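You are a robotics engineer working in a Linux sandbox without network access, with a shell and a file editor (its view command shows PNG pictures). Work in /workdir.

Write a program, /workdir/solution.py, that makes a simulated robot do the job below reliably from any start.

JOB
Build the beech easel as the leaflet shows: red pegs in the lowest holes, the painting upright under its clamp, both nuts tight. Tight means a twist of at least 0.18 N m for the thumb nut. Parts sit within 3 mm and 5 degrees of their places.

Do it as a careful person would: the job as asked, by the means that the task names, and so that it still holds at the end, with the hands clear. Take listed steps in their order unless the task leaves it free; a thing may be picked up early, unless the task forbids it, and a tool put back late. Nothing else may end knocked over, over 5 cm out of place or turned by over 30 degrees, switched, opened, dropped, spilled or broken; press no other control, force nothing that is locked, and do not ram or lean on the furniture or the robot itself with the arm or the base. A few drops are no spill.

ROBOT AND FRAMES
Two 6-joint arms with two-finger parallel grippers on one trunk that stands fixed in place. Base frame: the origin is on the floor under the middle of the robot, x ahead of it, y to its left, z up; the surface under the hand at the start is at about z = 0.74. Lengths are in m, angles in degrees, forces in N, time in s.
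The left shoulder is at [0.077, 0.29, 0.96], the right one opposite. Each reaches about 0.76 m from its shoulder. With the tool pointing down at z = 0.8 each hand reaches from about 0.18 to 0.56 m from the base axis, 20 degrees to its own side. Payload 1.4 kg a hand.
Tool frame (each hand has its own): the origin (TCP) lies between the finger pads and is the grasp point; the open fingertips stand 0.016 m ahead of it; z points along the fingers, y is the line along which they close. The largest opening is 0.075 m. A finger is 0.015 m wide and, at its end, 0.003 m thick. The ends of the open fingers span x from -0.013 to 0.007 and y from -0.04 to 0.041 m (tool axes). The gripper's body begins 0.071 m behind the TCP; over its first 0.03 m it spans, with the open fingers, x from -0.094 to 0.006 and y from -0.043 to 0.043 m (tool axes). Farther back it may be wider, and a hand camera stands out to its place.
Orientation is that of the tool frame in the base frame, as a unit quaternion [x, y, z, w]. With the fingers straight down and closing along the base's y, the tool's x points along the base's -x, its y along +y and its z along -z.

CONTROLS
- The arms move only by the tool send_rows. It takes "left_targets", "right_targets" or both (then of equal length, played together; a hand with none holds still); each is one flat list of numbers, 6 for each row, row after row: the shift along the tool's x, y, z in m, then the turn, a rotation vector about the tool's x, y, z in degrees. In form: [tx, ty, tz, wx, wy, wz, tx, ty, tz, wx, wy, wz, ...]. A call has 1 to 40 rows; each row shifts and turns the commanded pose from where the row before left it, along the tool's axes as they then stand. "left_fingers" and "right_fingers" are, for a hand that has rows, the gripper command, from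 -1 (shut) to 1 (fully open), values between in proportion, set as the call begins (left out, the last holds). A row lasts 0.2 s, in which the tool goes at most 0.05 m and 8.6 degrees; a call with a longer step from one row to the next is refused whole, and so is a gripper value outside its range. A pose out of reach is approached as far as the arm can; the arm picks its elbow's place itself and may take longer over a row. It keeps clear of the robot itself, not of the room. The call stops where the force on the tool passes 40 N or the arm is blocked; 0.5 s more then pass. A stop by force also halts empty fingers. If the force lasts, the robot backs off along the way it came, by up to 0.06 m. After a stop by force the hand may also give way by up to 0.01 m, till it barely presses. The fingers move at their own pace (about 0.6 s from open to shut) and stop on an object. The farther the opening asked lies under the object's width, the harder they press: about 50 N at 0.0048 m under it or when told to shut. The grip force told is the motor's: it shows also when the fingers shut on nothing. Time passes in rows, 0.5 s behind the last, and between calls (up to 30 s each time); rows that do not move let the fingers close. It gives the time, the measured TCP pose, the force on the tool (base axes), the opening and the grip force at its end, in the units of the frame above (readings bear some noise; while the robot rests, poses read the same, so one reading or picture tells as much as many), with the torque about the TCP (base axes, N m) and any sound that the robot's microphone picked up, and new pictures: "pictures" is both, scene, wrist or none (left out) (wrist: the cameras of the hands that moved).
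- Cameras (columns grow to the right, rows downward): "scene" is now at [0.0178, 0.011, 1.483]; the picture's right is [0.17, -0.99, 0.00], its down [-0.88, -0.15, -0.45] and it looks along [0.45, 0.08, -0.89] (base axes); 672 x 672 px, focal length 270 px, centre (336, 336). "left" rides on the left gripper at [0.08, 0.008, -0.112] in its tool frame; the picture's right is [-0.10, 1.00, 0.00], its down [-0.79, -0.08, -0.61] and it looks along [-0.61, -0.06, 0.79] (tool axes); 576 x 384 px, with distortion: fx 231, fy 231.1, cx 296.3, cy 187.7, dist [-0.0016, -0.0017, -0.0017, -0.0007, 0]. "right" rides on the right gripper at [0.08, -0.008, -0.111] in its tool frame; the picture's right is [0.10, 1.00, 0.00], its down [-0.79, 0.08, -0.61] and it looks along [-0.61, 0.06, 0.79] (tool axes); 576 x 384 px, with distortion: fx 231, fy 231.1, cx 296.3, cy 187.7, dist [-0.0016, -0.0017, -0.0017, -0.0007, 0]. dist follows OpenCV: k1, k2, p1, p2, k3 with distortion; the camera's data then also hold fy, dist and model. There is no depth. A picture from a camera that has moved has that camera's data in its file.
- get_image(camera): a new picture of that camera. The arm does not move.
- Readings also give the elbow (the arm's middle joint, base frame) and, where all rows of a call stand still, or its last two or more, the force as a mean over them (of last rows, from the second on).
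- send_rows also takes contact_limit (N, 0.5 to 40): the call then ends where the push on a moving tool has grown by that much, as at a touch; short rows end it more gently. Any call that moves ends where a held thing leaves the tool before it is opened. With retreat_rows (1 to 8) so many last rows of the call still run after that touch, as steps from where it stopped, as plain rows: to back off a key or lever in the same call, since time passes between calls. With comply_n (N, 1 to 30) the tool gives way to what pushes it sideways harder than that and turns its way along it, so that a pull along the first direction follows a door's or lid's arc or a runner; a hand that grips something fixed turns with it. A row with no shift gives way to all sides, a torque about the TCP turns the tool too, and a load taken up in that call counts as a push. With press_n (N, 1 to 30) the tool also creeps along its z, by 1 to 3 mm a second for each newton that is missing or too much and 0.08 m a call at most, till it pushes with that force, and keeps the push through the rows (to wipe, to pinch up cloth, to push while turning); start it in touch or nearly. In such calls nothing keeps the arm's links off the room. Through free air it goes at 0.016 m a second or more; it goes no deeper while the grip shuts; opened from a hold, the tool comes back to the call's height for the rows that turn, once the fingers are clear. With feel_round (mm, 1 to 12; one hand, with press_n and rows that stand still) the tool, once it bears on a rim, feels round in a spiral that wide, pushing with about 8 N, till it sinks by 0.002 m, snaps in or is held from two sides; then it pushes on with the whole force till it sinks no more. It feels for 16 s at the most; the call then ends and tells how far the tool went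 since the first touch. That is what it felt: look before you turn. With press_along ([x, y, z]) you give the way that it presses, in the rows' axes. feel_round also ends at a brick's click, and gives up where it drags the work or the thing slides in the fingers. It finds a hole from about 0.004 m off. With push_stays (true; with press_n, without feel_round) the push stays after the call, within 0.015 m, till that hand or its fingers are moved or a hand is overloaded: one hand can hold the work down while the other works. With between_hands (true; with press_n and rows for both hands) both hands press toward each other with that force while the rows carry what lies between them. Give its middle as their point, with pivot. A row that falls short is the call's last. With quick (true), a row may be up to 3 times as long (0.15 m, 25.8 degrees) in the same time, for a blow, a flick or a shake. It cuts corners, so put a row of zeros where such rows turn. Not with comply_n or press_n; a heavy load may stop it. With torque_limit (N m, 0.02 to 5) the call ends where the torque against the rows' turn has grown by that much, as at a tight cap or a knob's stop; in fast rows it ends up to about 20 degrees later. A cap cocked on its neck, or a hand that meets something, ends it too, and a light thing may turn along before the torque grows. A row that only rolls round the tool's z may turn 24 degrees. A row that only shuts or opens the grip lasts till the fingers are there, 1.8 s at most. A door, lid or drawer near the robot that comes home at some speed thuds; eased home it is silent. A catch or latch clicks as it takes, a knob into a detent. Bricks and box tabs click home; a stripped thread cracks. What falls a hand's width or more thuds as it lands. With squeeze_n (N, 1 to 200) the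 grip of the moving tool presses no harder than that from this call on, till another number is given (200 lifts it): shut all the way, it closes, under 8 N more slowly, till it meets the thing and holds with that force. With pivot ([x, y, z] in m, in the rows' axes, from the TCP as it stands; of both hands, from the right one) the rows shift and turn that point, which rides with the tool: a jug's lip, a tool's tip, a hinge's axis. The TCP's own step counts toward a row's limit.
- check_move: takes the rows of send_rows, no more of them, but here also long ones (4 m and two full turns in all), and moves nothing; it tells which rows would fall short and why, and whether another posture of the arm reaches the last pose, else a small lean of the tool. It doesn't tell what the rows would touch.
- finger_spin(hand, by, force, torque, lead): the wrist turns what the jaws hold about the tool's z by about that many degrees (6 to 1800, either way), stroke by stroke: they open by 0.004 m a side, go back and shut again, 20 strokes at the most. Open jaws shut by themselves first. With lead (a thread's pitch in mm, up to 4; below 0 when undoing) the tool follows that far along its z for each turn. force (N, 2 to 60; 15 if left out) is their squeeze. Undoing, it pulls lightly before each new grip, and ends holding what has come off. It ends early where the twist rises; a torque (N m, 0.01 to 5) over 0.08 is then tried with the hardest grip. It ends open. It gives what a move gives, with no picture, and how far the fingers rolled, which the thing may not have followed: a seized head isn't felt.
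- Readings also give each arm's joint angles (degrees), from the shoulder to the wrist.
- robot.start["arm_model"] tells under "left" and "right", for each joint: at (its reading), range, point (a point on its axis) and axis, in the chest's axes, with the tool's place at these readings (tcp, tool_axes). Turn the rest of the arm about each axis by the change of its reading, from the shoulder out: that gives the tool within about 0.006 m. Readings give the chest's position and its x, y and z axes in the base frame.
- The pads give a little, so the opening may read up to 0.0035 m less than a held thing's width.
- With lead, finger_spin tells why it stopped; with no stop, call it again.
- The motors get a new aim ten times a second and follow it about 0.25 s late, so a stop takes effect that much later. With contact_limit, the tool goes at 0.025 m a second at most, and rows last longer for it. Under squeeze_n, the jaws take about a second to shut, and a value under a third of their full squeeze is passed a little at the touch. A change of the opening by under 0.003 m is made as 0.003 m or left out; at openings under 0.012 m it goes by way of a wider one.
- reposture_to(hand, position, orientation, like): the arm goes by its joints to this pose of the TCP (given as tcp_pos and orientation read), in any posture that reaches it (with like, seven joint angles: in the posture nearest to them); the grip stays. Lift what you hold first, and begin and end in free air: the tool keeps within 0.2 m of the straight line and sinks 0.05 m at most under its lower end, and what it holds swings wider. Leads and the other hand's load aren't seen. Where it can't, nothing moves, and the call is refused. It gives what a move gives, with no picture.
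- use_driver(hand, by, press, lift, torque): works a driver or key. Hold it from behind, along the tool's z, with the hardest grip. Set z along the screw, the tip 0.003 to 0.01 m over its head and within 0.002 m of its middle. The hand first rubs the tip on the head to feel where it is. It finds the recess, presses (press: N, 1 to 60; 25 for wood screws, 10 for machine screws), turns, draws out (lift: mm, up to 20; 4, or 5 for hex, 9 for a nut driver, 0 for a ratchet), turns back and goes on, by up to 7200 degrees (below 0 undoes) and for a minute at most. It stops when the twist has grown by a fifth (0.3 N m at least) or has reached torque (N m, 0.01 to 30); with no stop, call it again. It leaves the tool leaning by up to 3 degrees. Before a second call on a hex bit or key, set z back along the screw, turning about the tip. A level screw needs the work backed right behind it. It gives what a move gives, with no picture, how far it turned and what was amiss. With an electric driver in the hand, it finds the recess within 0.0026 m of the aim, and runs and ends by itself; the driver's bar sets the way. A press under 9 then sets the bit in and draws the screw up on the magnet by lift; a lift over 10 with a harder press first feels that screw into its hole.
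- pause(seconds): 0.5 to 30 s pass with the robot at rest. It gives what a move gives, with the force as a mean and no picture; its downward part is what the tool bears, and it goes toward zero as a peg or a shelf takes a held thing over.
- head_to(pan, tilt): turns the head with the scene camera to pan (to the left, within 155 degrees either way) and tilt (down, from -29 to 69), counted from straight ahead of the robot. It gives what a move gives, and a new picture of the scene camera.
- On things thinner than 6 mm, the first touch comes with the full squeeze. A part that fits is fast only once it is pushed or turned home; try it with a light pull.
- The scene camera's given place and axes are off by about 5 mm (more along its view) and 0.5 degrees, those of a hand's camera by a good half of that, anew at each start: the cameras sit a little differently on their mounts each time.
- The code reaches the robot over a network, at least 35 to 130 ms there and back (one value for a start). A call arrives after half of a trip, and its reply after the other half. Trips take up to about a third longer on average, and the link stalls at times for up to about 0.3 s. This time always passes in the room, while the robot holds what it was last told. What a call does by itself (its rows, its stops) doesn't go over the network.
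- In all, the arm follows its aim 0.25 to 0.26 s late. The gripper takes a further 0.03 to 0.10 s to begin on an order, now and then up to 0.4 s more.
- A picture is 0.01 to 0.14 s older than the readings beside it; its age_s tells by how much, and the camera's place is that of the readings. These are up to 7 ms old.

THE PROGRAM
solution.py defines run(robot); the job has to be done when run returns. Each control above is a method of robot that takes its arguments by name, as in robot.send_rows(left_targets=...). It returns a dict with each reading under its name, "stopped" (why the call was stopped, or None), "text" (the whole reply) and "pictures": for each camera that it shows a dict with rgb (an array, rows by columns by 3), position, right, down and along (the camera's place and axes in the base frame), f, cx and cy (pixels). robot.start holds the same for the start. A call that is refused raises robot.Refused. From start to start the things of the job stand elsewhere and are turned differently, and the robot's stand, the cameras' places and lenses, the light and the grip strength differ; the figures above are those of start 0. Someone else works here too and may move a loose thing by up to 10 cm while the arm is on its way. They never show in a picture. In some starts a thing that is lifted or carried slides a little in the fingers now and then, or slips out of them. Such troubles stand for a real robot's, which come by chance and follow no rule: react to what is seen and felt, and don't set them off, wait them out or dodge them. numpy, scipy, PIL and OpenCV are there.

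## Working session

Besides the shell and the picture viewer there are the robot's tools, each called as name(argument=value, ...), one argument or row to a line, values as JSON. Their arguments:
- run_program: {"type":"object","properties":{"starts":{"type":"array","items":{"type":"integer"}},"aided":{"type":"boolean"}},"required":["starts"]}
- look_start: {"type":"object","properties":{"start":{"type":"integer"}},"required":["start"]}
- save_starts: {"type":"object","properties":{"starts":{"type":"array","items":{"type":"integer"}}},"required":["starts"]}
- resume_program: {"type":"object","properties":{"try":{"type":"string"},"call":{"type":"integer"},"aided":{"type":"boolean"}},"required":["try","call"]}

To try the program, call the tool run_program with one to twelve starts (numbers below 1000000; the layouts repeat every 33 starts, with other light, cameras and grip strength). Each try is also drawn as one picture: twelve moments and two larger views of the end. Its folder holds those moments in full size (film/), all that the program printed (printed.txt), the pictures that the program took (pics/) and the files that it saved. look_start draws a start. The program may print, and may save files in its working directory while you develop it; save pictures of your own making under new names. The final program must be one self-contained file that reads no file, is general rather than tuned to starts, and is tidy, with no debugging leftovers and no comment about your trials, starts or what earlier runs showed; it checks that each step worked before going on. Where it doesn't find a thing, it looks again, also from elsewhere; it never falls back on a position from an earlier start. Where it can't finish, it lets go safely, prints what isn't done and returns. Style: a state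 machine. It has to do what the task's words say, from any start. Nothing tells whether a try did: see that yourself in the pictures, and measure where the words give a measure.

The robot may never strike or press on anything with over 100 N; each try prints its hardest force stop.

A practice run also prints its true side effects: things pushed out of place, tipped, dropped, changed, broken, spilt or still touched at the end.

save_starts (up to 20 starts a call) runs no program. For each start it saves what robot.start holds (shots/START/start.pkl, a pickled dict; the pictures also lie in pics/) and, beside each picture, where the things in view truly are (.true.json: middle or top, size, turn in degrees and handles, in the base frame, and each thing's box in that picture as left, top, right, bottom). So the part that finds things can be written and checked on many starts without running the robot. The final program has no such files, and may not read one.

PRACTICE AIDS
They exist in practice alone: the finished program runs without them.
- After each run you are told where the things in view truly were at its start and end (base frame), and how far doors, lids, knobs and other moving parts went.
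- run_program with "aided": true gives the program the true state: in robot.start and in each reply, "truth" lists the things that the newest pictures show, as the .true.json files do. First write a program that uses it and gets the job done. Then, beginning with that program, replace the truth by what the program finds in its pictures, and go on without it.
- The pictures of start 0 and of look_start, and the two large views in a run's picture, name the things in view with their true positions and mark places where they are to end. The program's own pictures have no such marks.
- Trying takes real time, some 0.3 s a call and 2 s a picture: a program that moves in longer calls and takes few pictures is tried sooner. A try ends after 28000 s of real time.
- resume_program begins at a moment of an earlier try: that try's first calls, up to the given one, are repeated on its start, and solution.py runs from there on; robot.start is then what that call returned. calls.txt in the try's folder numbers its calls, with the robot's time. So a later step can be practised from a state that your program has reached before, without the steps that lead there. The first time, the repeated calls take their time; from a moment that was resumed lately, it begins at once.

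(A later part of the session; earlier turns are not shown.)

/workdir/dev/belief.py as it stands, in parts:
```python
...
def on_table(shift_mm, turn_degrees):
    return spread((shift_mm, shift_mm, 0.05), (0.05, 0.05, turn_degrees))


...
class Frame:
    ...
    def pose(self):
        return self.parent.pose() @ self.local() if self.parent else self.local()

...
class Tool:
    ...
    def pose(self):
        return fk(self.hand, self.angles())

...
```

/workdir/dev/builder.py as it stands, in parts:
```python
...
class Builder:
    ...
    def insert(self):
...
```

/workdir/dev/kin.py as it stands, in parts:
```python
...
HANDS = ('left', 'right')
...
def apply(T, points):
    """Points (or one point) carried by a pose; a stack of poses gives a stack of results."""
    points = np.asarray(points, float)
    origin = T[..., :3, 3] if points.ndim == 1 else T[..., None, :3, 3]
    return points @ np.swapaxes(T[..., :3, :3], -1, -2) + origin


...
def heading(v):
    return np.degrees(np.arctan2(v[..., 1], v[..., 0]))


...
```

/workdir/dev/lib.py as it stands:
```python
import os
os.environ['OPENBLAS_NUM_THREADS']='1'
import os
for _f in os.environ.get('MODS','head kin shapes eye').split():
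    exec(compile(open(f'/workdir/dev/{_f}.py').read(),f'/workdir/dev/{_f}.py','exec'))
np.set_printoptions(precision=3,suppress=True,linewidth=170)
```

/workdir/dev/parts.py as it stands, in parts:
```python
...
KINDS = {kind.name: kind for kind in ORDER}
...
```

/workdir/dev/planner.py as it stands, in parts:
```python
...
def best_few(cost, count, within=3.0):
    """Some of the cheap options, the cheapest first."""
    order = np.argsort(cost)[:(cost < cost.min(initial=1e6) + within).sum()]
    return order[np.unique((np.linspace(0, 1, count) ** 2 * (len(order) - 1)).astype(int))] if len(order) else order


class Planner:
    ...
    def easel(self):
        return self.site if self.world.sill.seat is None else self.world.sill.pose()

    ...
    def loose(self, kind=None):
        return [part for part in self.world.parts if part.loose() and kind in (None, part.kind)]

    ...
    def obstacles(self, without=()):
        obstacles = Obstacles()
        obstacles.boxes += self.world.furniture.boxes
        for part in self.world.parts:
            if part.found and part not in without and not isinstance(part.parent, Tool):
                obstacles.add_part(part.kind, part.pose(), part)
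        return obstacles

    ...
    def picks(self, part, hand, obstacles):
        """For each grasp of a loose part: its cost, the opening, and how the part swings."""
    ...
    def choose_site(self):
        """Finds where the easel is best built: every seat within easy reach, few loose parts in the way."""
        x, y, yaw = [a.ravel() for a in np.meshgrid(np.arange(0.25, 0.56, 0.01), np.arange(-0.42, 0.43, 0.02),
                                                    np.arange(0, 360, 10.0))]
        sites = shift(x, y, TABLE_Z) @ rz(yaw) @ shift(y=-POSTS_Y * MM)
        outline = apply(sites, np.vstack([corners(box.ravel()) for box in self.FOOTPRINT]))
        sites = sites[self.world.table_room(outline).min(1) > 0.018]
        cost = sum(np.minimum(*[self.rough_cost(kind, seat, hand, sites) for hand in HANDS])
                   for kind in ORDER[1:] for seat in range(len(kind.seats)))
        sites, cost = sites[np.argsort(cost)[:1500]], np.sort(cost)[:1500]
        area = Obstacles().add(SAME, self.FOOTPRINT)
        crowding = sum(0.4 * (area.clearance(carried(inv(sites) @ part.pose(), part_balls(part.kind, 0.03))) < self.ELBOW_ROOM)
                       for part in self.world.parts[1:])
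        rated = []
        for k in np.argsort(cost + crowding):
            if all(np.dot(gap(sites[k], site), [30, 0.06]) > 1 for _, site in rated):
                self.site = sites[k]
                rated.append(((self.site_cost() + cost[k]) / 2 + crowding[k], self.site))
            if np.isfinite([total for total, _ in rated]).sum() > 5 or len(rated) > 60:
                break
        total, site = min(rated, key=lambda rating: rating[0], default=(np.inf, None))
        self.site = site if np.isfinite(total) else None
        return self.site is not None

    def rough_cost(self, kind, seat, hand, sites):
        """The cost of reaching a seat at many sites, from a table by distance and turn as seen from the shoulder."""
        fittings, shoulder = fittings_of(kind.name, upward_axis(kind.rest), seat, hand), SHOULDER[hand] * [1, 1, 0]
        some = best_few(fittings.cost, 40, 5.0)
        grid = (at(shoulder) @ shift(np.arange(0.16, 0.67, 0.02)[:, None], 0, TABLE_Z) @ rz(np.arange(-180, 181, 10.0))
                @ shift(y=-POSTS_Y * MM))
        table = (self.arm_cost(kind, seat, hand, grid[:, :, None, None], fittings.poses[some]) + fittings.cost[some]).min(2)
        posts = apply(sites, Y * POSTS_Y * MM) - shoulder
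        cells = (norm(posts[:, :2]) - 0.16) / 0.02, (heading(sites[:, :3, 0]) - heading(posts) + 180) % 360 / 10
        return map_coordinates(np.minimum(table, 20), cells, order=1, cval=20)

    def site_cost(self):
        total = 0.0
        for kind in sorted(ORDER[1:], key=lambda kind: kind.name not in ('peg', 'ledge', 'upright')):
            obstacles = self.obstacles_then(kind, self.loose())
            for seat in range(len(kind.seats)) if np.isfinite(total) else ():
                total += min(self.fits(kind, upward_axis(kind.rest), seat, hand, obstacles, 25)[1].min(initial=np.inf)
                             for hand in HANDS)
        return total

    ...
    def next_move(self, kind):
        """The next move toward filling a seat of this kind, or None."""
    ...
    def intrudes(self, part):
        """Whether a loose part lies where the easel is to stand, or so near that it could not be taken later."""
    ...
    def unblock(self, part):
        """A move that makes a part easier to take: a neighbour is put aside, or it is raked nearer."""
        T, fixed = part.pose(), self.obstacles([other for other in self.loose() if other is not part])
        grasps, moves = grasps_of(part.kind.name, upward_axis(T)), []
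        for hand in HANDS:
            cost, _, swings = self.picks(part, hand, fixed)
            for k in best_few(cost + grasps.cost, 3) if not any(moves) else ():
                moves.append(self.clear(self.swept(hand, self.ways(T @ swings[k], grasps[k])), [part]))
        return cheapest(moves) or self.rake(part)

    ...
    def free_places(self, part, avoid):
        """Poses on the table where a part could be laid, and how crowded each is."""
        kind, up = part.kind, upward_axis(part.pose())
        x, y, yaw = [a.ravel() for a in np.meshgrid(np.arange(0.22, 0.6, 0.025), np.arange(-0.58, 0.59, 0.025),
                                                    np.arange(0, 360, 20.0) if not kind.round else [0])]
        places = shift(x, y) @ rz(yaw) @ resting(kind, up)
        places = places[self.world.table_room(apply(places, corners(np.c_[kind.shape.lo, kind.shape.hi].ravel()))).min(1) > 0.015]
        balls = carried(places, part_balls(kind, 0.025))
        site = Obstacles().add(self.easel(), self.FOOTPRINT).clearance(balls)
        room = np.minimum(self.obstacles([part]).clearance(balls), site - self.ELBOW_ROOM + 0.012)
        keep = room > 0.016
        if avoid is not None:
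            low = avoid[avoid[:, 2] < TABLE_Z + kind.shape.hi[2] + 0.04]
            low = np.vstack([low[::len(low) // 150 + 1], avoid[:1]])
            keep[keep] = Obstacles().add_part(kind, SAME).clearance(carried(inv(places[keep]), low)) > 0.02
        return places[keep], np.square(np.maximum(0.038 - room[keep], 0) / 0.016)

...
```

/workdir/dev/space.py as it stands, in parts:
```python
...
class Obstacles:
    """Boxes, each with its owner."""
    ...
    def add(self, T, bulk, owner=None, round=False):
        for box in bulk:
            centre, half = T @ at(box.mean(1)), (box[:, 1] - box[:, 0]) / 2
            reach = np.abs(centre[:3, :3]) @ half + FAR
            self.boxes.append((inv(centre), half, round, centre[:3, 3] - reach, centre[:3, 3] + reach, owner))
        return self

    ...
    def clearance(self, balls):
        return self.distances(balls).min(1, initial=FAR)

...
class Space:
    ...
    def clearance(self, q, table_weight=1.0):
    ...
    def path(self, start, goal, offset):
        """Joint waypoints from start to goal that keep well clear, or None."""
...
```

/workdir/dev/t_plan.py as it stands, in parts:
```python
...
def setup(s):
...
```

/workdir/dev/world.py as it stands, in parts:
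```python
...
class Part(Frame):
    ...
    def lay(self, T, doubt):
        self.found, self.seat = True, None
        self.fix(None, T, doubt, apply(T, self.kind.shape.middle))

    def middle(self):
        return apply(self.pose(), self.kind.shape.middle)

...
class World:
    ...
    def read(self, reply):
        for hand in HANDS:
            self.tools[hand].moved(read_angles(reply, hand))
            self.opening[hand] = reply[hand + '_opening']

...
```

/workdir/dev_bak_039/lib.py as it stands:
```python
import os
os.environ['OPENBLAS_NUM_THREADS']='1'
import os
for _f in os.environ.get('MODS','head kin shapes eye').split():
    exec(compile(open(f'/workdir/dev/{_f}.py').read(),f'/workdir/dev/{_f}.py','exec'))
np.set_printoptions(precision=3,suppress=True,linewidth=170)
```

```bash
cd /workdir/dev; cat harness.py e1.py mk.py sm.py show.sh; (python3 t_plan.py 23:1 24:1 25:1 26:1 27:1 28:1 29:1 30:1 31:1 > /tmp/dry_a.txt 2>&1 &)
```

```text
import pickle,copyreg,os,time,zlib,traceback,base64,io
np.set_printoptions(precision=2,suppress=True,linewidth=200)
def _kind(n): return KINDS[n]
class _P(pickle.Pickler):
    def persistent_id(s,o):
        if isinstance(o,Kind): return ('k',o.name)
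        if isinstance(o,Proxy): return ('r',)
        if isinstance(o,dict) and 'pictures' in o: return ('n',None)
        if isinstance(o,type) and globals().get(o.__name__) is o: return ('c',o.__name__)
        if type(o).__name__=='method': return ('m',o.__name__)
    def reducer_override(s,o):
        t=type(o)
        if globals().get(t.__name__) is t and not isinstance(o,type) and t.__module__==Kind.__module__ and hasattr(o,'__dict__'):
            return object.__new__,(t,),o.__dict__
        return NotImplemented
class _U(pickle.Unpickler):
    robot=None
    def persistent_load(s,p):
        return KINDS[p[1]] if p[0]=='k' else s.robot if p[0]=='r' else globals().get(p[1],Dev) if p[0]=='c' else p[1]
def freeze(b):
    f=io.BytesIO(); _P(f).dump(b); return zlib.compress(f.getvalue(),1)
def thaw(data,robot=None):
    u=_U(io.BytesIO(zlib.decompress(data))); u.robot=robot; b=u.load()
    if isinstance(getattr(b,'state',None),str): b.state=getattr(b,b.state,b.state)
    return b
def pack(p):
    p=dict(p); p['rgb']=cv2.imencode('.png',np.ascontiguousarray(p['rgb'][:,:,:3]))[1]; return p
def unpack(p):
    p=dict(p); p['rgb']=cv2.imdecode(p['rgb'],1); return p
class Proxy:
    def __init__(s,robot,n=0): s.r,s.n,s.start,s.Refused,s.log,s.last,s.truth=robot,n,robot.start,robot.Refused,[],robot.start,robot.start.get('truth')
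    def __getattr__(s,name):
        def f(**kw):
            s.n+=1
            try: r=getattr(s.r,name)(**kw)
            except s.Refused as e:
                print('  REFUSED',name,e); raise
            if 'time_s' in r and 'left_wrist_force' in r: s.last=r
            if r.get('truth'): s.truth=r['truth']
            s.log.append((s.n,name,kw,{k:v for k,v in r.items() if k!='pictures'}))
            x=extra(r)
            if x: print('  #%d'%s.n,x)
            return r
        return f
def extra(r):
    return ' | '.join(l for l in r['text'].split('\n') if l and not l.startswith(('stops so far','time_s','left_','right_','left joints','right joints','chest','head pan','picture','truth','taken')))[:600]
def vec(t): return '%s mm %s deg'%((t[:3]*1000).round(1),np.degrees(t[3:]).round(1))
def truth_errors(w,truth):
    out=[]
    for p in w.parts:
        c=[t for t in truth if NAME.get(t['name'])==p.kind.name]
        if p.found and c:
            t=min(c,key=lambda t:norm(p.middle()-t['centre'])); d=(p.middle()-t['centre'])*1000
            out.append((p,d,t))
    return out
class Dev(Builder):
    STOP=None; TROUBLES=99; MAXCALLS=900; MAXTIME=1200
    def run(self):
        R=self.arms.robot; n0,t0=R.n,time.time(); self.marks={}; LOOKS.clear(); marks={}
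        try:
            while self.state:
                m=self.move
                print('#%d %.0fs %s %s'%(R.n,R.last['time_s'],self.state.__name__,'' if m is None or self.state.__name__=='choose' else '%s %s seat %s'%(m.part.kind.name,m.hand,m.seat)))
                marks[R.n,self.state.__name__]=freeze(self)
                if self.STOP and self.STOP(): break
                if R.n-n0>self.MAXCALLS or time.time()-t0>self.MAXTIME or len(marks)>900: print('CAP'); break
                self.step()
                if self.troubles>self.TROUBLES: break
        except Exception: traceback.print_exc(file=__import__('sys').stdout)
        try: self.verdict()
        except Exception: traceback.print_exc(file=__import__('sys').stdout)
        pickle.dump(dict(marks=marks,log=R.log,looks=LOOKS),open('log.pkl','wb'))
    def look(self,reply,camera,*a,**k):
        R=self.arms.robot
        if KEEP: LOOKS.append((R.n,camera,freeze(self),pack(reply['pictures'][camera]),reply.get('truth')))
        pic=super().look(reply,camera,*a,**k); m=self.move; s=LAST[0]
        e=''
        if m and reply.get('truth'):
            E={p:d for p,d,t in truth_errors(self.world,reply['truth'])}; w=self.world
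            if m.part in E and w.sill in E and w.sill.seat is not None and m.part is not w.sill: e='err %s sill %s'%(((E[m.part]-E[w.sill])@w.sill.pose()[:3,:3]).round(1),E[w.sill].round(0))
        print('  %s#%d'%('look' if not m or camera==m.hand else 'eye2',R.n),' '.join('%s:%.2f'%(p.kind.name[:4],v) for p,v in s.items() if v<0.4 or m and p is m.part),e)
        return pic
    def tell(self,r,late):
        h=self.move.hand; t=r[h+'_wrist_torque'][2]
        if not late or t>0.12: print('   turn #%d h=%.1f turned %.0f late %d T %.2f F %s'%(self.arms.robot.n,self.height(),self.move.turned,late,t,r[h+'_wrist_force']))
    def verdict(self):
        R=self.arms.robot; T=R.get_image(camera='scene').get('truth')
        if not T: return
        S=[t for t in T if t['name']=='easel sill']
        if not S or self.world.sill.seat is None: return
        yaw=S[0]['yaw']; yaw+=180*(math.cos(math.radians(yaw-heading(self.world.sill.pose()[:3,0])))<0)
        E=at(np.array(S[0]['centre'])*[1,1,0]+UP*TABLE_Z)@rz(yaw); out=[]
        for t in T:
            k=KINDS.get(NAME.get(t['name']))
            if k is None or k.name=='sill': continue
            d=min((apply(inv(E),t['centre'])-apply(s,k.shape.middle) for s in k.seats),key=norm)*1000
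            if norm(d)<40: out.append('%s %s%s'%(k.name[:4],','.join('%.0f'%v for v in d).replace('-0','0'),' t%d'%t['tilt'] if 1<t.get('tilt',0)<40 else ''))
        print('VERDICT',' | '.join(out))
    def note(self,easel,corner,step):
        m=self.move; R=self.arms.robot; t=np.degrees(Rotation.from_matrix((inv(easel)@m.part.pose()@inv(m.target))[:3,:3]).as_rotvec())
        f=lambda v:' '.join('%.1f'%x for x in v).replace('.0','')
        print('   #%d r%d'%(R.n,m.tried[-1]),(f(step.offset)+' / '+f(step.tilt)) if step else 'SEEN h=%.1f'%self.height(),' at',f(self.offset(easel,corner)),'/',f(t),' F',' '.join('%.0f'%x for x in easel[:3,:3].T@R.last[m.hand+'_wrist_force']))
_settle=Arms.settle
def settle(self,hand,pose,tolerance,point=None,*a,**k):
    t=self.world.tools[hand]; p=pose[:3,3] if point is None else point; out=[]; f=self.follow
    def err(): return (tolerance@twist(SAME,inv(at(p))@pose@inv(t.pose())@at(p)))
    out.append(err()); n=self.robot.n
    def g(*a,**kk): r=f(*a,**kk); out.append(err()); return r
    self.follow=g
    try: r=_settle(self,hand,pose,tolerance,point,*a,**k)
    finally: del self.follow
    if point is None: print('  settle',' '.join('%.1f'%norm(e) for e in out),out[-1].round(1))
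    return r
Arms.settle=settle
LOOKS=[]; KEEP=True
_wl=World.look
def wlook(self,picture,camera):
    s=_wl(self,picture,camera); LAST[:]=[s]; return s
World.look=wlook; LAST=[{}]
_find=Finder.find
def find(self,picture,camera,overturned):
    lost=self.lost(); r=_find(self,picture,camera,overturned)
    print('  find',camera,' '.join('%s%s'%(p.kind.name[:4],':%.2f%s'%(p.quality,'' if len(lost)>6 else '@%s up%s'%(p.middle()[:2],np.array(upward_axis(p.pose()),int))) if p.found else ':LOST') for p in lost))
    return r
Finder.find=find
RESUME=None
def launch(robot,cls):
    if RESUME:
        n,data=RESUME; b=thaw(base64.b64decode(data),Proxy(robot,n)); b.__class__=cls; b.state=getattr(b,b.state.__name__)
        b.troubles=0; b.__dict__.setdefault('route',[])
        if not hasattr(b,'finder'):
            b.finder=Finder(b.world); b.world.table=np.minimum(np.minimum(MAP[...,0]-0.245,0.7-MAP[...,0]),0.56-np.abs(MAP[...,1]))
        for k,v in getattr(cls,'NEW',{}).items(): b.__dict__.setdefault(k,v)
    else: b=cls(Proxy(robot))
    b.run()
class E(Dev):
    TROUBLES=2; MAXTIME=3300; MAXCALLS=1400
def run(robot): launch(robot,E)
"""mk.py EXP [run call state]: builds solution.py from the modules, the harness and an experiment file."""
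import sys,pickle,base64
MODS='head kin shapes parts eye belief space world finder grasps routes planner arms builder'.split()
import os
src=''.join(open(f'/workdir/dev/{m}.py').read() for m in MODS if os.path.exists(f'/workdir/dev/{m}.py'))
if sys.argv[1]!='final':
    src+=open('/workdir/dev/dbg.py').read()+open('/workdir/dev/harness.py').read()+open(f'/workdir/dev/{sys.argv[1]}.py').read()
    if len(sys.argv)>2:
        marks=pickle.load(open(f'/workdir/runs/{sys.argv[2]}/log.pkl','rb'))['marks']
        keys=[k for k in marks if k[0]==int(sys.argv[3]) and (len(sys.argv)<5 or k[1]==sys.argv[4])]
        print(keys[0]); src+='\nRESUME=(%d,%r)\n'%(keys[0][0],base64.b64encode(marks[keys[0]]))
open('/workdir/solution.py','w').write(src)
"""sm.py RUN...: one entry per move."""
import sys,re
for r in sys.argv[1:]:
    out=[]; cur=None
    for l in open(f'/workdir/runs/{r}/printed.txt'):
        m=re.match(r'#(\d+) (\d+)s (\w+) ?(.*)',l)
        if m:
            n,t,st,rest=m.groups()
            if st=='approach':
                k=rest.split(); out.append('\n#%s %ss %s %s%s'%(n,t,k[0][:5],k[-3][0],'' if k[-1]=='None' else ' >'+k[-1]))
            elif st in('search','recover','survey','withdraw','inspect','settle_site') or st not in 'choose take lay release offer look_on align insert slide seat screw regrip tight'.split(): out.append(' [%s#%s]'%(st,n))
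            elif st in('insert','slide','seat','screw'): out.append({'insert':' i','slide':'.','seat':'S','screw':'~'}[st])
        elif re.match(r'Trouble|VERDICT|Trace|\w+Error|CAP|Not done|Done',l) or 'heard' in l: out.append(' {'+l.strip()[:400 if l.startswith('VERD') else 90]+'}')
        elif l.startswith('  find') and len(l)<150: out.append(' ('+l.strip()[5:]+')')
    lines=''.join(out).split('\n'); s=''
    for i,l in enumerate(lines[:70]): s+=('\n' if '>' in lines[i-1] or len(lines[i-1])>40 else ' | ')+l
    print('==',r,s)
#!/bin/bash
# show.sh RUN FROM [N]
awk -v n=$2 '{ if (!f && match($0,/^#[0-9]+/) && substr($0,2,RLENGTH-1)+0>=n) f=1 } f' /workdir/runs/$1/printed.txt | grep -v -E "^#.*(choose|take|release|approach|align|insert| seat .* seat)" | sed -e 's/ pain:0\.[0-9]*//' | cut -c1-170 | head -${3:-100}
```

```bash
cd /workdir/dev; cat grasps.py; cat > /tmp/t4.py <<'E'
import sys; sys.path.insert(0,'/workdir/dev')
from t_plan import *
w=setup(4); P=Planner(w); rng=np.random.default_rng(1)
P.choose_site(); print(P.site[:2,3], heading(P.site[:3,1]))
for h in HANDS: w.belief.mean[w.tools[h].steady]=rng.normal(0,1,6)*np.radians([1.2,1.5,2,3,2,2])
for p in w.parts: print(p.kind.name,p.middle()[:2].round(3),heading(p.pose()[:3,0]).round(),P.intrudes(p),[P.picks(p,h,P.obstacles())[0].min().round(1) for h in HANDS])
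for i in range(12):
    m=P.next_move(KINDS['sill'])
    print(m.part.kind.name,m.hand,round(m.cost,1),m.raked,m.seat,m.part.middle()[:2].round(3),'->',apply(m.target,m.part.kind.shape.middle)[:2].round(3))
    if m.seat is not None: break
    m.part.lay(m.target,on_table(1,1)); m.part.moves+=1
E
python3 /tmp/t4.py
```

```text
# ---------------------------------------------------------------- grasps

@dataclass
class Grasps:
    """Tool poses in a part's frame, with the width gripped, the fingers' overlap and a cost."""
    poses: np.ndarray
    width: np.ndarray
    overlap: np.ndarray
    cost: np.ndarray

    def __getitem__(self, which):
        return Grasps(self.poses[which], self.width[which], self.overlap[which], self.cost[which])


@functools.cache
def grasps_of(name, up):
    """The ways to take a part from above when its axis `up` (a tuple) points up."""
    kind, up = KINDS[name], np.array(up, float)
    upward = int(np.abs(up).argmax())
    pitch = np.r_[-55:56:5.0]
    rows = []
    for box, across, flip in itertools.product(np.array(kind.grips, float).reshape(-1, 3, 2) * MM, range(3), (1, -1)):
        width, along = np.ptp(box[across]), 3 - upward - across
        if across == upward or width > 0.06 or (kind.round and (across == 1 or flip < 0)):
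            continue
        bottom, top = np.sort(box[upward] * up[upward])
        tip = max(bottom + 0.003, top - 0.023)
        y = np.eye(3)[across] * flip
        level = at(np.zeros(3), np.c_[np.cross(y, -up), y, -up])
        inset = max(np.ptp(box[along]) / 2 - 0.008, 0)
        for offset in np.linspace(-inset, inset, 2 * int(inset / 0.009 + 0.5) + 1):
            point = box.mean(1) + np.eye(3)[along] * offset
            point[upward] = 0
            height = tip + 0.007 * np.cos(np.radians(pitch)) + 0.006 * np.abs(np.sin(np.radians(pitch)))
            poses = at(point + up * height[:, None]) @ level @ ry(pitch) @ shift(z=-0.009)
            cost = (np.square((point[along] - kind.spot[along]) / 0.045) + np.square(pitch / 35)
                    + 1.5 * (level[:3, 0] @ kind.view < -0.5) + 1.5 * (top - tip < 0.0091 < kind.shape.hi[2] - 0.006))
            overlap = ((kind.bulk * up[:, None]).max() - tip) / np.cos(np.radians(pitch))
            rows.append((poses, np.full(len(pitch), width), overlap, cost))
    if not rows:
        return None
    grasps = Grasps(*[np.concatenate(column) for column in zip(*rows)])
    lying = resting(kind, tuple(up))
    room, _ = hand_room('left', lying @ grasps.poses, grasps.width, Obstacles().add_part(kind, lying))
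    return grasps[np.isfinite(room_cost(room))]


def hand_room(hand, poses, width, obstacles, table_z=TABLE_Z, slack=(0.014, 0.009)):
    """The room that the opened hand has at some poses, and by how much it is best opened there."""
    room = np.zeros((len(slack), len(poses)))
    for w, (k, extra) in itertools.product(np.unique(width), enumerate(slack)):
        balls = hand_balls(hand, min(w + extra, FULL_OPENING))
        for some in np.array_split(np.nonzero(width == w)[0], len(poses) // 200 + 1):
            if len(some):
                placed = carried(poses[some], balls)
                room[k, some] = np.minimum(obstacles.clearance(placed), over_table(placed, table_z) * 2)
    return room.max(0), np.array(slack)[room.argmax(0)]


def room_cost(room):
    return np.where(room > 0.0028, np.square(np.maximum(0.007 - room, 0) / 0.003), np.inf)


def reach_cost(hand, poses, offset):
    """Poses (..., n, 4, 4) that an arm is to pass through: what it costs that they are near its limits."""
    q = ik(hand, poses)
    margin = joint_margin(q - offset).min(-1)
    smooth = np.nan_to_num(np.abs(np.diff(q, axis=-2)).max((-1, -2), initial=0), nan=99) < 50
    stretch = np.square(np.maximum(62 - q[..., 2].min(-1), 0) / 18)
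    return np.where((margin > 3) & smooth, np.square(np.maximum(12 - margin, 0) / 7) + stretch, np.inf)


def span_cost(hand, poses):
    """The cost of fitting a part far from the shoulder, where the arm moves more coarsely."""
    return np.square(np.maximum(norm(poses[..., :2, 3] - SHOULDER[hand][:2]) - 0.3, 0) / 0.12)


def seats_before(kind, seat):
    """The parts that may be on the easel when this one goes on, with their seats."""
    return [(other, T) for other in ORDER[:ORDER.index(kind) + 1] for k, T in enumerate(other.seats)
            if other is not kind or k != seat]


@dataclass
class Fittings:
    """Ways to put a part in its seat: grasp, spin, the tool's poses on the way (easel's frame), cost, opening."""
    grasp: np.ndarray
    spin: np.ndarray
    poses: np.ndarray
    cost: np.ndarray
    slack: np.ndarray


@functools.cache
def fittings_of(name, up, seat, hand):
    kind, grasps = KINDS[name], grasps_of(name, up)
    spin, grasp = [a.ravel() for a in np.indices((len(kind.spins), len(grasps.cost)))]
    seated = kind.seats[seat] @ kind.spins[spin] @ grasps.poses[grasp]
    obstacles, with_part = Obstacles(), Obstacles().add_part(kind, kind.seats[seat])
    for other, T in seats_before(kind, seat):
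        obstacles.add_part(other, T)
    with_part.boxes += obstacles.boxes
    room, slack = hand_room(hand, seated, grasps.width[grasp], with_part, 0.0)
    keep = np.isfinite(room_cost(room)) & ((seated[:, 2, 2] < -0.75) | (name != 'nut'))
    spin, grasp, seated, room, slack = spin[keep], grasp[keep], seated[keep], room[keep], slack[keep]
    way = [at(-kind.way_in * back) @ seated for back in steps(0, kind.entry + HOVER, 0.015)]
    out = seated @ shift(z=-grasps.overlap[grasp] - 0.006)
    for poses in way[1:] + [out]:
        room = np.minimum(room, hand_room(hand, poses, grasps.width[grasp], obstacles, 0.0, (0.012,))[0] + 0.001)
    cost = room_cost(room) + grasps.cost[grasp] * (3 if name == 'nut' else 1)
    keep = np.isfinite(cost)
    last = [about(kind.seats[seat][:3, 3], rz(-turn)) @ seated for turn in (30, 60, 90)] if name == 'nut' else [out]
    poses = np.stack([way[-1], way[len(way) // 2], seated] + last, 1)
    return Fittings(grasp[keep], spin[keep], poses[keep], cost[keep], slack[keep])

[0.413 0.388] 49.99999999999998
sill [ 0.597 -0.085] -110.0 False [np.float64(inf), np.float64(0.0)]
foot [0.503 0.067] 100.0 False [np.float64(0.0), np.float64(0.0)]
foot [ 0.45  -0.229] -124.0 False [np.float64(0.0), np.float64(0.0)]
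dipper rail [ 0.303 -0.104] -87.0 False [np.float64(0.0), np.float64(0.0)]
upright [0.496 0.135] -93.0 False [np.float64(0.0), np.float64(0.6)]
upright [0.53 0.19] -86.0 False [np.float64(0.0), np.float64(1.5)]
peg [0.302 0.033] -101.0 False [np.float64(0.0), np.float64(0.0)]
peg [0.382 0.057] -86.0 False [np.float64(0.0), np.float64(0.2)]
ledge [ 0.582 -0.339] 178.0 False [np.float64(inf), np.float64(0.4)]
painting [0.549 0.259] -6.0 False [np.float64(0.0), np.float64(inf)]
clamp [ 0.44  -0.085] -29.0 False [np.float64(0.0), np.float64(0.0)]
head rail [0.322 0.274] 110.0 True [np.float64(0.0), np.float64(0.8)]
nut [ 0.386 -0.398] 50.0 False [np.float64(inf), np.float64(0.0)]
nut [ 0.325 -0.365] -4.0 False [np.float64(inf), np.float64(0.0)]
cup [ 0.255 -0.224] -88.0 False [np.float64(0.0), np.float64(0.0)]
head rail left 2.7 False None [0.322 0.274] -> [0.495 0.445]
sill right 0.1 True None [ 0.597 -0.085] -> [ 0.55  -0.068]
upright left 2.6 False None [0.496 0.135] -> [0.395 0.12 ]
foot left 5.3 False None [0.503 0.067] -> [0.47  0.045]
foot left 6.3 False None [0.47  0.045] -> [0.47  0.045]
foot left 7.4 False None [0.47  0.045] -> [0.47  0.045]
foot left 8.9 False None [0.47  0.045] -> [0.47  0.045]
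foot left 10.4 False None [0.47  0.045] -> [0.47  0.045]
sill right 3.4 True None [ 0.55  -0.068] -> [ 0.533 -0.115]
clamp right 3.9 False None [ 0.44  -0.085] -> [ 0.42  -0.105]
sill left 3.7 True None [ 0.533 -0.115] -> [ 0.448 -0.084]
sill left 1.2 False 0 [ 0.448 -0.084] -> [0. 0.]
```

```bash
cd /workdir/dev; python3 - <<'E'
import re
s=open('planner.py').read()
s=s.replace('''        cost = sum(np.minimum(*[self.rough_cost(kind, seat, hand, sites) for hand in HANDS])
                   for kind in ORDER[1:] for seat in range(len(kind.seats)))
''','''        fetch = {(kind, hand): self.fetch_cost(kind, hand) for kind in ORDER for hand in HANDS}
        cost = sum(np.minimum(*[self.rough_cost(kind, seat, hand, sites) + fetch[kind, hand] for hand in HANDS])
                   for kind in ORDER for seat in range(len(kind.seats)))
''')
s=s.replace("(self.site_cost() + cost[k]) / 2","(self.site_cost(fetch) + cost[k]) / 2")
s=s.replace('''    def rough_cost(self''','''    def fetch_cost(self, kind, hand):
        """The cost of having the other hand pass on those parts of a kind that lie too far off."""
        far = [self.picks(part, hand, self.obstacles(self.loose()))[0].min() > 3 for part in self.loose(kind)]
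        return np.mean(far) * (4.0 if kind is self.world.sill.kind else 0.5)

    def rough_cost(self''')
s=s.replace('''    def site_cost(self):
        total = 0.0
        for kind in sorted(ORDER[1:], key''','''    def site_cost(self, fetch):
        total = 0.0
        for kind in sorted(ORDER, key''')
s=s.replace('''hand, obstacles, 25)[1].min(initial=np.inf)
                             for hand in HANDS)
        return total''','''hand, obstacles, 25)[1].min(initial=np.inf)
                             + fetch[kind, hand] for hand in HANDS)
        return total''')
s=s.replace('''        site = Obstacles().add(self.easel(), self.FOOTPRINT).clearance(balls)
        room = np.minimum(self.obstacles([part]).clearance(balls), site - self.ELBOW_ROOM + 0.012)
''','''        room = self.obstacles([part]).clearance(balls)
        if part is not self.world.sill:
            room = np.minimum(room, Obstacles().add(self.easel(), self.FOOTPRINT).clearance(balls) - self.ELBOW_ROOM + 0.012)
''')
s=s.replace('''            cost, _, swings = self.picks(part, hand, fixed)
            for k in best_few(cost + grasps.cost, 3) if not any(moves) else ():
''','''            cost, _, swings = self.picks(part, hand, fixed)
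            blocked = (self.picks(part, hand, self.obstacles())[0] + grasps.cost).min() > (cost + grasps.cost).min() + 1.5
            for k in best_few(cost + grasps.cost, 3) if blocked and not any(moves) else ():
''')
open('planner.py','w').write(s)
E
python3 /tmp/t4.py | tail -8; cat /tmp/dry_a.txt
```

```text
head rail [0.322 0.274] 110.0 False [np.float64(0.0), np.float64(0.8)]
nut [ 0.386 -0.398] 50.0 True [np.float64(inf), np.float64(0.0)]
nut [ 0.325 -0.365] -4.0 True [np.float64(inf), np.float64(0.0)]
cup [ 0.255 -0.224] -88.0 False [np.float64(0.0), np.float64(0.0)]
ledge right 8.4 False None [ 0.582 -0.339] -> [ 0.545 -0.43 ]
nut right 2.7 False None [ 0.386 -0.398] -> [ 0.42  -0.505]
nut right 2.7 False None [ 0.325 -0.365] -> [ 0.27  -0.505]
sill right 1.8 False 0 [ 0.597 -0.085] -> [0. 0.]
23 site [ 0.42 -0.44] -80.0 12+20s 25 (siL) siR0 (foR) foR1 (foL) foR1 (diL) diR2 (upL) upR1 (upL) upR2 (peL) peR5 (peL) peR6 leR7 (paL) paR1 clR2 (heL) heR1 nuR1 nuR5 cuR0
24 site [ 0.4  -0.37] -50.0 12+26s 25 (foR) (leR) (nuR) (cuR) (siL) siR1 foR2 foR4 diR2 (upL) upR1 (upL) upR1 peR5 peR6 leR6 (paL) paR1 clR0 (heL) heR0 nuR1 (nuR) nuR3 cuR0
25 site [ 0.43 -0.44] -80.0 8+24s 23 (leR) (clR) (nuR) siR1 (foR) foR1 (foR) foR1 diR2 (upL) upR1 (upL) upR2 peR5 peR6 leR7 (paL) paR1 clR0 heR2 nuR1 nuR5 cuR0
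```

```bash
cd /workdir/dev; cat space.py | sed -n 1,200p
```

```text
# ---------------------------------------------------------------- room to move
# The robot and what it carries are balls (x, y, z, radius); obstacles are boxes.

FAR = 0.05
ROBOT_BOXES = [(-80, 165, -410, 410, 820, 890), (-50, 50, -50, 50, 890, 1600)]


def steps(a, b, stride):
    return np.linspace(a, b, max(2, math.ceil(abs(b - a) / stride) + 1))


def finger_balls():
    balls = []
    for z in np.r_[16, 11, 6, 0:-67:-7.3]:
        back, outside = [np.interp(-z, -FINGER_Z, side) for side in (FINGER_BACK, FINGER_OUTSIDE)]
        radius = float(np.clip(-z / 15, 0, 2))
        balls += [(x, y, z, radius) for x in steps(back, FINGER_FRONT, 9) for y in (0, outside)]
        balls += [(x, outside / 2, z, radius) for x in (back, FINGER_FRONT) if outside > 10]
    return np.array(balls) * MM


def palm_balls(hand):
    balls = [(x, y, -74, 13) for x in steps(-83, -5, 12) for y in steps(-32, 32, 12)]
    balls += [(-80, 0, -94, 20), (86, 8 * SIDE[hand], -119, 20)] + [(-44, 0, z, 33) for z in (-100, -122, -144, -166)]
    return np.array(balls + [(x, 8 * SIDE[hand], -125, 8) for x in steps(-15, 70, 9)]) * MM


FINGER_BALLS = finger_balls()
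PALM_BALLS = {hand: palm_balls(hand) for hand in HANDS}
LINK_BALLS = {0: np.array([(0, 0, z, 0.042) for z in steps(0.1, 0.22, 0.04)] + [(0, 0, 0.264, 0.06)]),
              1: np.array([(-0.06, 0, z, 0.04) for z in steps(0.02, 0.245, 0.035)]),
              2: np.array([(-0.06, 0, 0.074, 0.042), (-0.05, 0, 0.03, 0.036)])}


def hand_balls(hand, opening):
    finger = FINGER_BALLS + [0, opening / 2, 0, 0]
    return np.vstack([finger, finger * [1, -1, 1, 1], PALM_BALLS[hand]])


def part_balls(kind, stride=0.009):
    """Points along the edges of a part's bulk."""
    points = []
    for box in kind.bulk:
        for k in range(3):
            points += list(itertools.product(*[steps(*box[i], stride) if i == k else box[i] for i in range(3)]))
    return np.pad(np.array(points), ((0, 0), (0, 1)))


def carried(T, balls):
    centres = apply(T, balls[:, :3])
    return np.concatenate([centres, np.broadcast_to(balls[:, 3:], centres.shape[:-1] + (1,))], -1)


def arm_balls(frames):
    return np.concatenate([carried(frames[k], balls) for k, balls in LINK_BALLS.items()], -2)


def whole_arm(hand, q):
    frames = link_frames(hand, q)
    return np.vstack([carried(frames[-1], hand_balls(hand, FULL_OPENING)[::5]), arm_balls(frames)])


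class Obstacles:
    """Boxes, each with its owner."""

    def __init__(self):
        self.boxes = []

    def add(self, T, bulk, owner=None, round=False):
        for box in bulk:
            centre, half = T @ at(box.mean(1)), (box[:, 1] - box[:, 0]) / 2
            reach = np.abs(centre[:3, :3]) @ half + FAR
            self.boxes.append((inv(centre), half, round, centre[:3, 3] - reach, centre[:3, 3] + reach, owner))
        return self

    def add_part(self, kind, T, owner=None):
        return self.add(T, kind.bulk, owner, kind.round)

    def distances(self, balls):
        """For a stack of sets of balls, the distance of each set from each box, up to FAR."""
        result = np.full((len(balls), len(self.boxes)), FAR)
        columns = np.ascontiguousarray(np.moveaxis(balls, -1, 0), np.float32)
        low, high = (columns[:3] - columns[3]).min(2).T, (columns[:3] + columns[3]).max(2).T
        for k, (into, half, round, box_low, box_high, _) in enumerate(self.boxes):
            near = np.nonzero(((low < box_high) & (high > box_low)).all(1))[0]
            if len(near):
                some = columns[:, near].reshape(4, -1)
                p = np.abs(np.float32(into[:3, :3]) @ some[:3] + np.float32(into[:3, 3:]))
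                if round:
                    p[0], p[1] = np.hypot(p[0], p[1]), 0
                p -= np.float32(half[:, None])
                inside = np.minimum(np.maximum(np.maximum(p[0], p[1]), p[2]), 0)
                outside = np.sqrt(np.square(np.maximum(p, 0)).sum(0))
                result[near, k] = np.minimum((inside + outside - some[3]).reshape(len(near), -1).min(1), FAR)
        return result

    def clearance(self, balls):
        return self.distances(balls).min(1, initial=FAR)

    def touched(self, balls, margin):
        near = self.distances(balls).min(0) < margin
        return list(dict.fromkeys(box[-1] for box, hit in zip(self.boxes, near) if hit))


ROBOT = Obstacles().add(SAME, np.array(ROBOT_BOXES).reshape(-1, 3, 2) * MM + np.array([-0.008, 0.008]))


def over_table(balls, table_z=TABLE_Z):
    return (balls[..., 2] - balls[..., 3]).min(-1) - table_z


class Space:
    """How much room one arm has, with a given grip and load, among obstacles and beside the other arm."""

    def __init__(self, hand, opening, obstacles, load=None, other=None):
        self.hand, self.obstacles, self.other = hand, obstacles, other
        self.balls = hand_balls(hand, opening)
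        if load is not None:
            self.balls = np.vstack([self.balls, load])

    def bodies(self, q):
        frames = link_frames(self.hand, q)
        return carried(frames[-1], self.balls), arm_balls(frames)

    def clearance(self, q, table_weight=1.0):
        if len(q) > 200:
            return np.concatenate([self.clearance(q[i:i + 200], table_weight) for i in range(0, len(q), 200)])
        hand, arm = self.bodies(q)
        room = [over_table(hand) * table_weight] + [o.clearance(balls) for o in (self.obstacles, ROBOT) for balls in (hand, arm)]
        coarse = np.concatenate([hand[:, ::4], hand[:, 2 * len(FINGER_BALLS):][:, :len(PALM_BALLS[self.hand])], arm], 1)
        room.append(self.apart(coarse[:, :-arm.shape[1]], np.array([[*SHOULDER[self.hand], 0.09]])))
        if self.other is not None:
            room.append(self.apart(coarse, self.other) - 0.015)
        return np.min(room, 0)

    @staticmethod
    def apart(balls, others):
        square = (np.square(balls[..., :3]).sum(-1)[..., None] + np.square(others[:, :3]).sum(-1)
                  - 2 * balls[..., :3] @ others[:, :3].T)
        return (np.sqrt(np.maximum(square, 0)) - balls[..., 3:] - others[:, 3]).min((1, 2))

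    def path(self, start, goal, offset):
        """Joint waypoints from start to goal that keep well clear, or None."""
        ends = np.array([start, goal])
        room_at_ends = np.minimum(self.clearance(ends), 0.03) - 0.002
        weight = np.array([1.3, 1.3, 1.0, 0.7, 0.6, 0.4])
        low, high = np.maximum(ends.min(0) - 45, LIMITS[:, 0] + offset + [0, 0, 8, 3, 14, 3]), \
            np.minimum(ends.max(0) + 45, LIMITS[:, 1] + offset - [0, 0, 3, 3, 14, 3])
        random = np.random.default_rng(0)

        def free_share(a, b, wanted):
            share = np.linspace(0, 1, int(norm((b - a) * weight) / 2.0) + 2)[1:]
            q = a + (b - a) * share[:, None]
            needed = (room_at_ends + 0.0012 * np.maximum(norm((q[:, None] - ends) * weight) - 3, 0)).min(1)
            blocked = np.nonzero(self.clearance(q) < np.minimum(needed, wanted))[0]
            return 1.0 if not len(blocked) else 0.0 if blocked[0] < 2 else share[blocked[0] - 2]

        def extend(tree, target, wanted):
            nearest = min(tree, key=lambda way: norm((way[-1] - target) * weight))
            share = free_share(nearest[-1], target, wanted)
            if share > 0:
                tree.append(nearest + [nearest[-1] + (target - nearest[-1]) * share])
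            return share

        def shorten(way, wanted):
            for _ in range(30 if len(way) > 2 else 0):
                i, j = sorted(random.integers(0, len(way) - 1, 2))
                a, b = [way[k] + (way[k + 1] - way[k]) * random.uniform() for k in (i, j)]
                if i < j and free_share(a, b, wanted) == 1:
                    way = way[:i + 1] + [a, b] + way[j + 1:]
            kept = [0]
            while kept[-1] < len(way) - 1:
                kept.append(next((j for j in range(len(way) - 1, kept[-1] + 1, -1)
                                  if free_share(way[kept[-1]], way[j], wanted) == 1), kept[-1] + 1))
            return [way[k] for k in kept]

        for wanted, tries in ((0.028, 150), (0.014, 400)):
            trees = [[start]], [[goal]]
            if free_share(start, goal, wanted) == 1:
                return [start, goal]
            for n in range(tries):
                one, two = trees[n % 2], trees[1 - n % 2]
                target = random.uniform(low, high)
                if n % 4 < 2:
                    target = np.clip(one[random.integers(len(one))][-1] + random.normal(0, 12, 6), low, high)
                if extend(one, target, wanted) > 0 and extend(two, one[-1][-1], wanted) == 1:
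                    return shorten(trees[0][-1] + trees[1][-1][-2::-1], wanted)
        return None
```

```bash
cd /workdir; ls runs | tail -8; python3 dev/sm.py 038_start4 | cut -c1-400; grep -n "find" runs/038_start4/printed.txt | cut -c1-300 | head -20; cat dev/view.py dev/dbg.py
```

```text
034_start0
035_start0
036_start0
037_start0
038_start1
038_start3
038_start4
038_start5
== 038_start4 
 [survey#0] (scene cup:LOST) [search#5] (left cup:LOST) (right cup:LOST) (left cup:LOST) (right cup:LOST) (left cup:LOST) (right cup:LOST) (left cup:LOST) (right cup:LOST) (left cup:LOST) (right cup:LOST) (left cup:LOST) (right cup:LOST) (left cup:LOST) (right cup:LOST) (left cup:LOST) (right cup:LOST) {Trouble: the cup is not to be seen.} [recover#36] [search#36] (left cup:LOST) (right cup:LOST) 
#54 285s foot r | #66 322s dippe r | #77 359s clamp r | #87 386s cup r {Trouble: the cup is not between the fingers.} [recover#91] [search#94] (scene cup:0.89@[ 0.3 -0.3] up[0 0 1])
#96 411s cup r | #106 436s sill r >0
#118 470s foot r >0 i i.S
#157 571s foot l >1 i i.S
#197 665s dippe r >0 i i i.S
#254 795s uprig r | #266 832s uprig r >1 i.S
#299 930s uprig r {Trouble: the upright is not between the fingers.} {VERDICT foot 0,1,0 | foot 0,0,0 | dipp 0,0,0 t2 | upri 0,0,-1}
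3:  find scene sill:0.98 foot:0.96 foot:0.98 dipp:0.96 upri:0.95 upri:0.93 peg:0.97 peg:0.97 ledg:0.98 pain:0.91 clam:0.97 head:0.99 nut:0.97 nut:0.97 cup:LOST
4:  find scene cup:LOST
7:  find left cup:LOST
9:  find right cup:LOST
11:  find left cup:LOST
13:  find right cup:LOST
15:  find left cup:LOST
17:  find right cup:LOST
19:  find left cup:LOST
21:  find right cup:LOST
23:  find left cup:LOST
25:  find right cup:LOST
27:  find left cup:LOST
29:  find right cup:LOST
31:  find left cup:LOST
33:  find right cup:LOST
35:  find left cup:LOST
37:  find right cup:LOST
42:  find left cup:LOST
44:  find right cup:LOST
import os; os.environ['MODS']=' '.join(m for m in 'head kin shapes parts eye belief space world finder grasps routes planner arms builder dbg harness'.split() if os.path.exists(f'/workdir/dev/{m}.py'))
from lib import *
from crop import sheet
import sys
_R={}
def RUN(r):
    if r not in _R: _R[r]=pickle.load(open(f'/workdir/runs/{r}/log.pkl','rb'))
    return _R[r]
def looked(r,n,k=0):
    n,cam,st,pic,truth=[l for l in RUN(r)['looks'] if l[0]==n][k]
    return thaw(st),cam,unpack(pic),truth
def mark(r,n): return thaw([v for k,v in RUN(r)['marks'].items() if k[0]==n][-1])
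def show(r,n,z=2,box=None,k=0,raw=False):
    b,cam,pic,truth=looked(r,n,k); w=b.world; P=Picture(pic)
    if raw:
        x0,y0,x1,y1=box or (0,0,P.width,P.height)
        return cv2.resize((255*(P.rgb[y0:y1,x0:x1,::-1]/255)**0.8).astype(np.uint8),None,fx=z,fy=z,interpolation=cv2.INTER_CUBIC)
    w.look(P,cam); w.belief.covariance=w.belief.covariance*1e-6; f=w.fit(P,cam,[p for p in w.parts if p.found]); return overlay(f,z,box)
if __name__=='__main__':
    r=sys.argv[1]; raw='raw' in sys.argv; ns=[int(a) for a in sys.argv[2:] if a.isdigit()]
    zoom='zoom' in sys.argv
    sheet([show(r,n,*( (3,(180,60,420,260)) if zoom else (1.4 if len(ns)>1 else 2,None)),raw=raw) for n in ns],min(len(ns),2))
NAME={'easel sill':'sill','easel foot':'foot','dipper rail':'dipper rail','dipper cup':'cup','easel upright':'upright','ledge peg':'peg','easel ledge':'ledge','small canvas painting':'painting','canvas clamp':'clamp','head rail':'head rail','thumb nut':'nut'}
def true_poses(truth):
    out=[]
    for t in truth:
        if t['name'] in NAME:
            k=KINDS[NAME[t['name']]]; R=rz(t['yaw'])@k.rest
            out.append((k,at(np.array(t['centre'])-R[:3,:3]@k.shape.middle)@R))
    return out
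def from_truth(world,truth,noise=0):
    rng=np.random.default_rng(1)
    for k,T in true_poses(truth):
        p=next(p for p in world.parts if p.kind is k and not p.found)
        if noise: T=shift(*rng.normal(0,noise*MM,2))@about(T[:3,3],rz(rng.normal(0,noise/2)))@T
        p.lay(T,on_table(max(noise,0.5),max(noise/2,0.5) if k.name not in('nut','cup') else 0.01))
def overlay(fit,z=2,box=None):
    pic,E=fit.picture,fit.final
    x0,y0,x1,y1=box or (0,0,pic.width,pic.height)
    im=cv2.resize((255*(pic.rgb[y0:y1,x0:x1,::-1]/255)**0.8).astype(np.uint8),None,fx=z,fy=z,interpolation=cv2.INTER_CUBIC)
    t,s=E.match(np.zeros(len(E.pixel)),1.0)
    for p,w in zip(E.pixel-[x0,y0],s):
        cv2.circle(im,tuple((((p+0.5)*z-0.5)*16).astype(int)),14,(0,255,0) if w>0.3 else (0,0,255),-1,cv2.LINE_AA,4)
    return im
```

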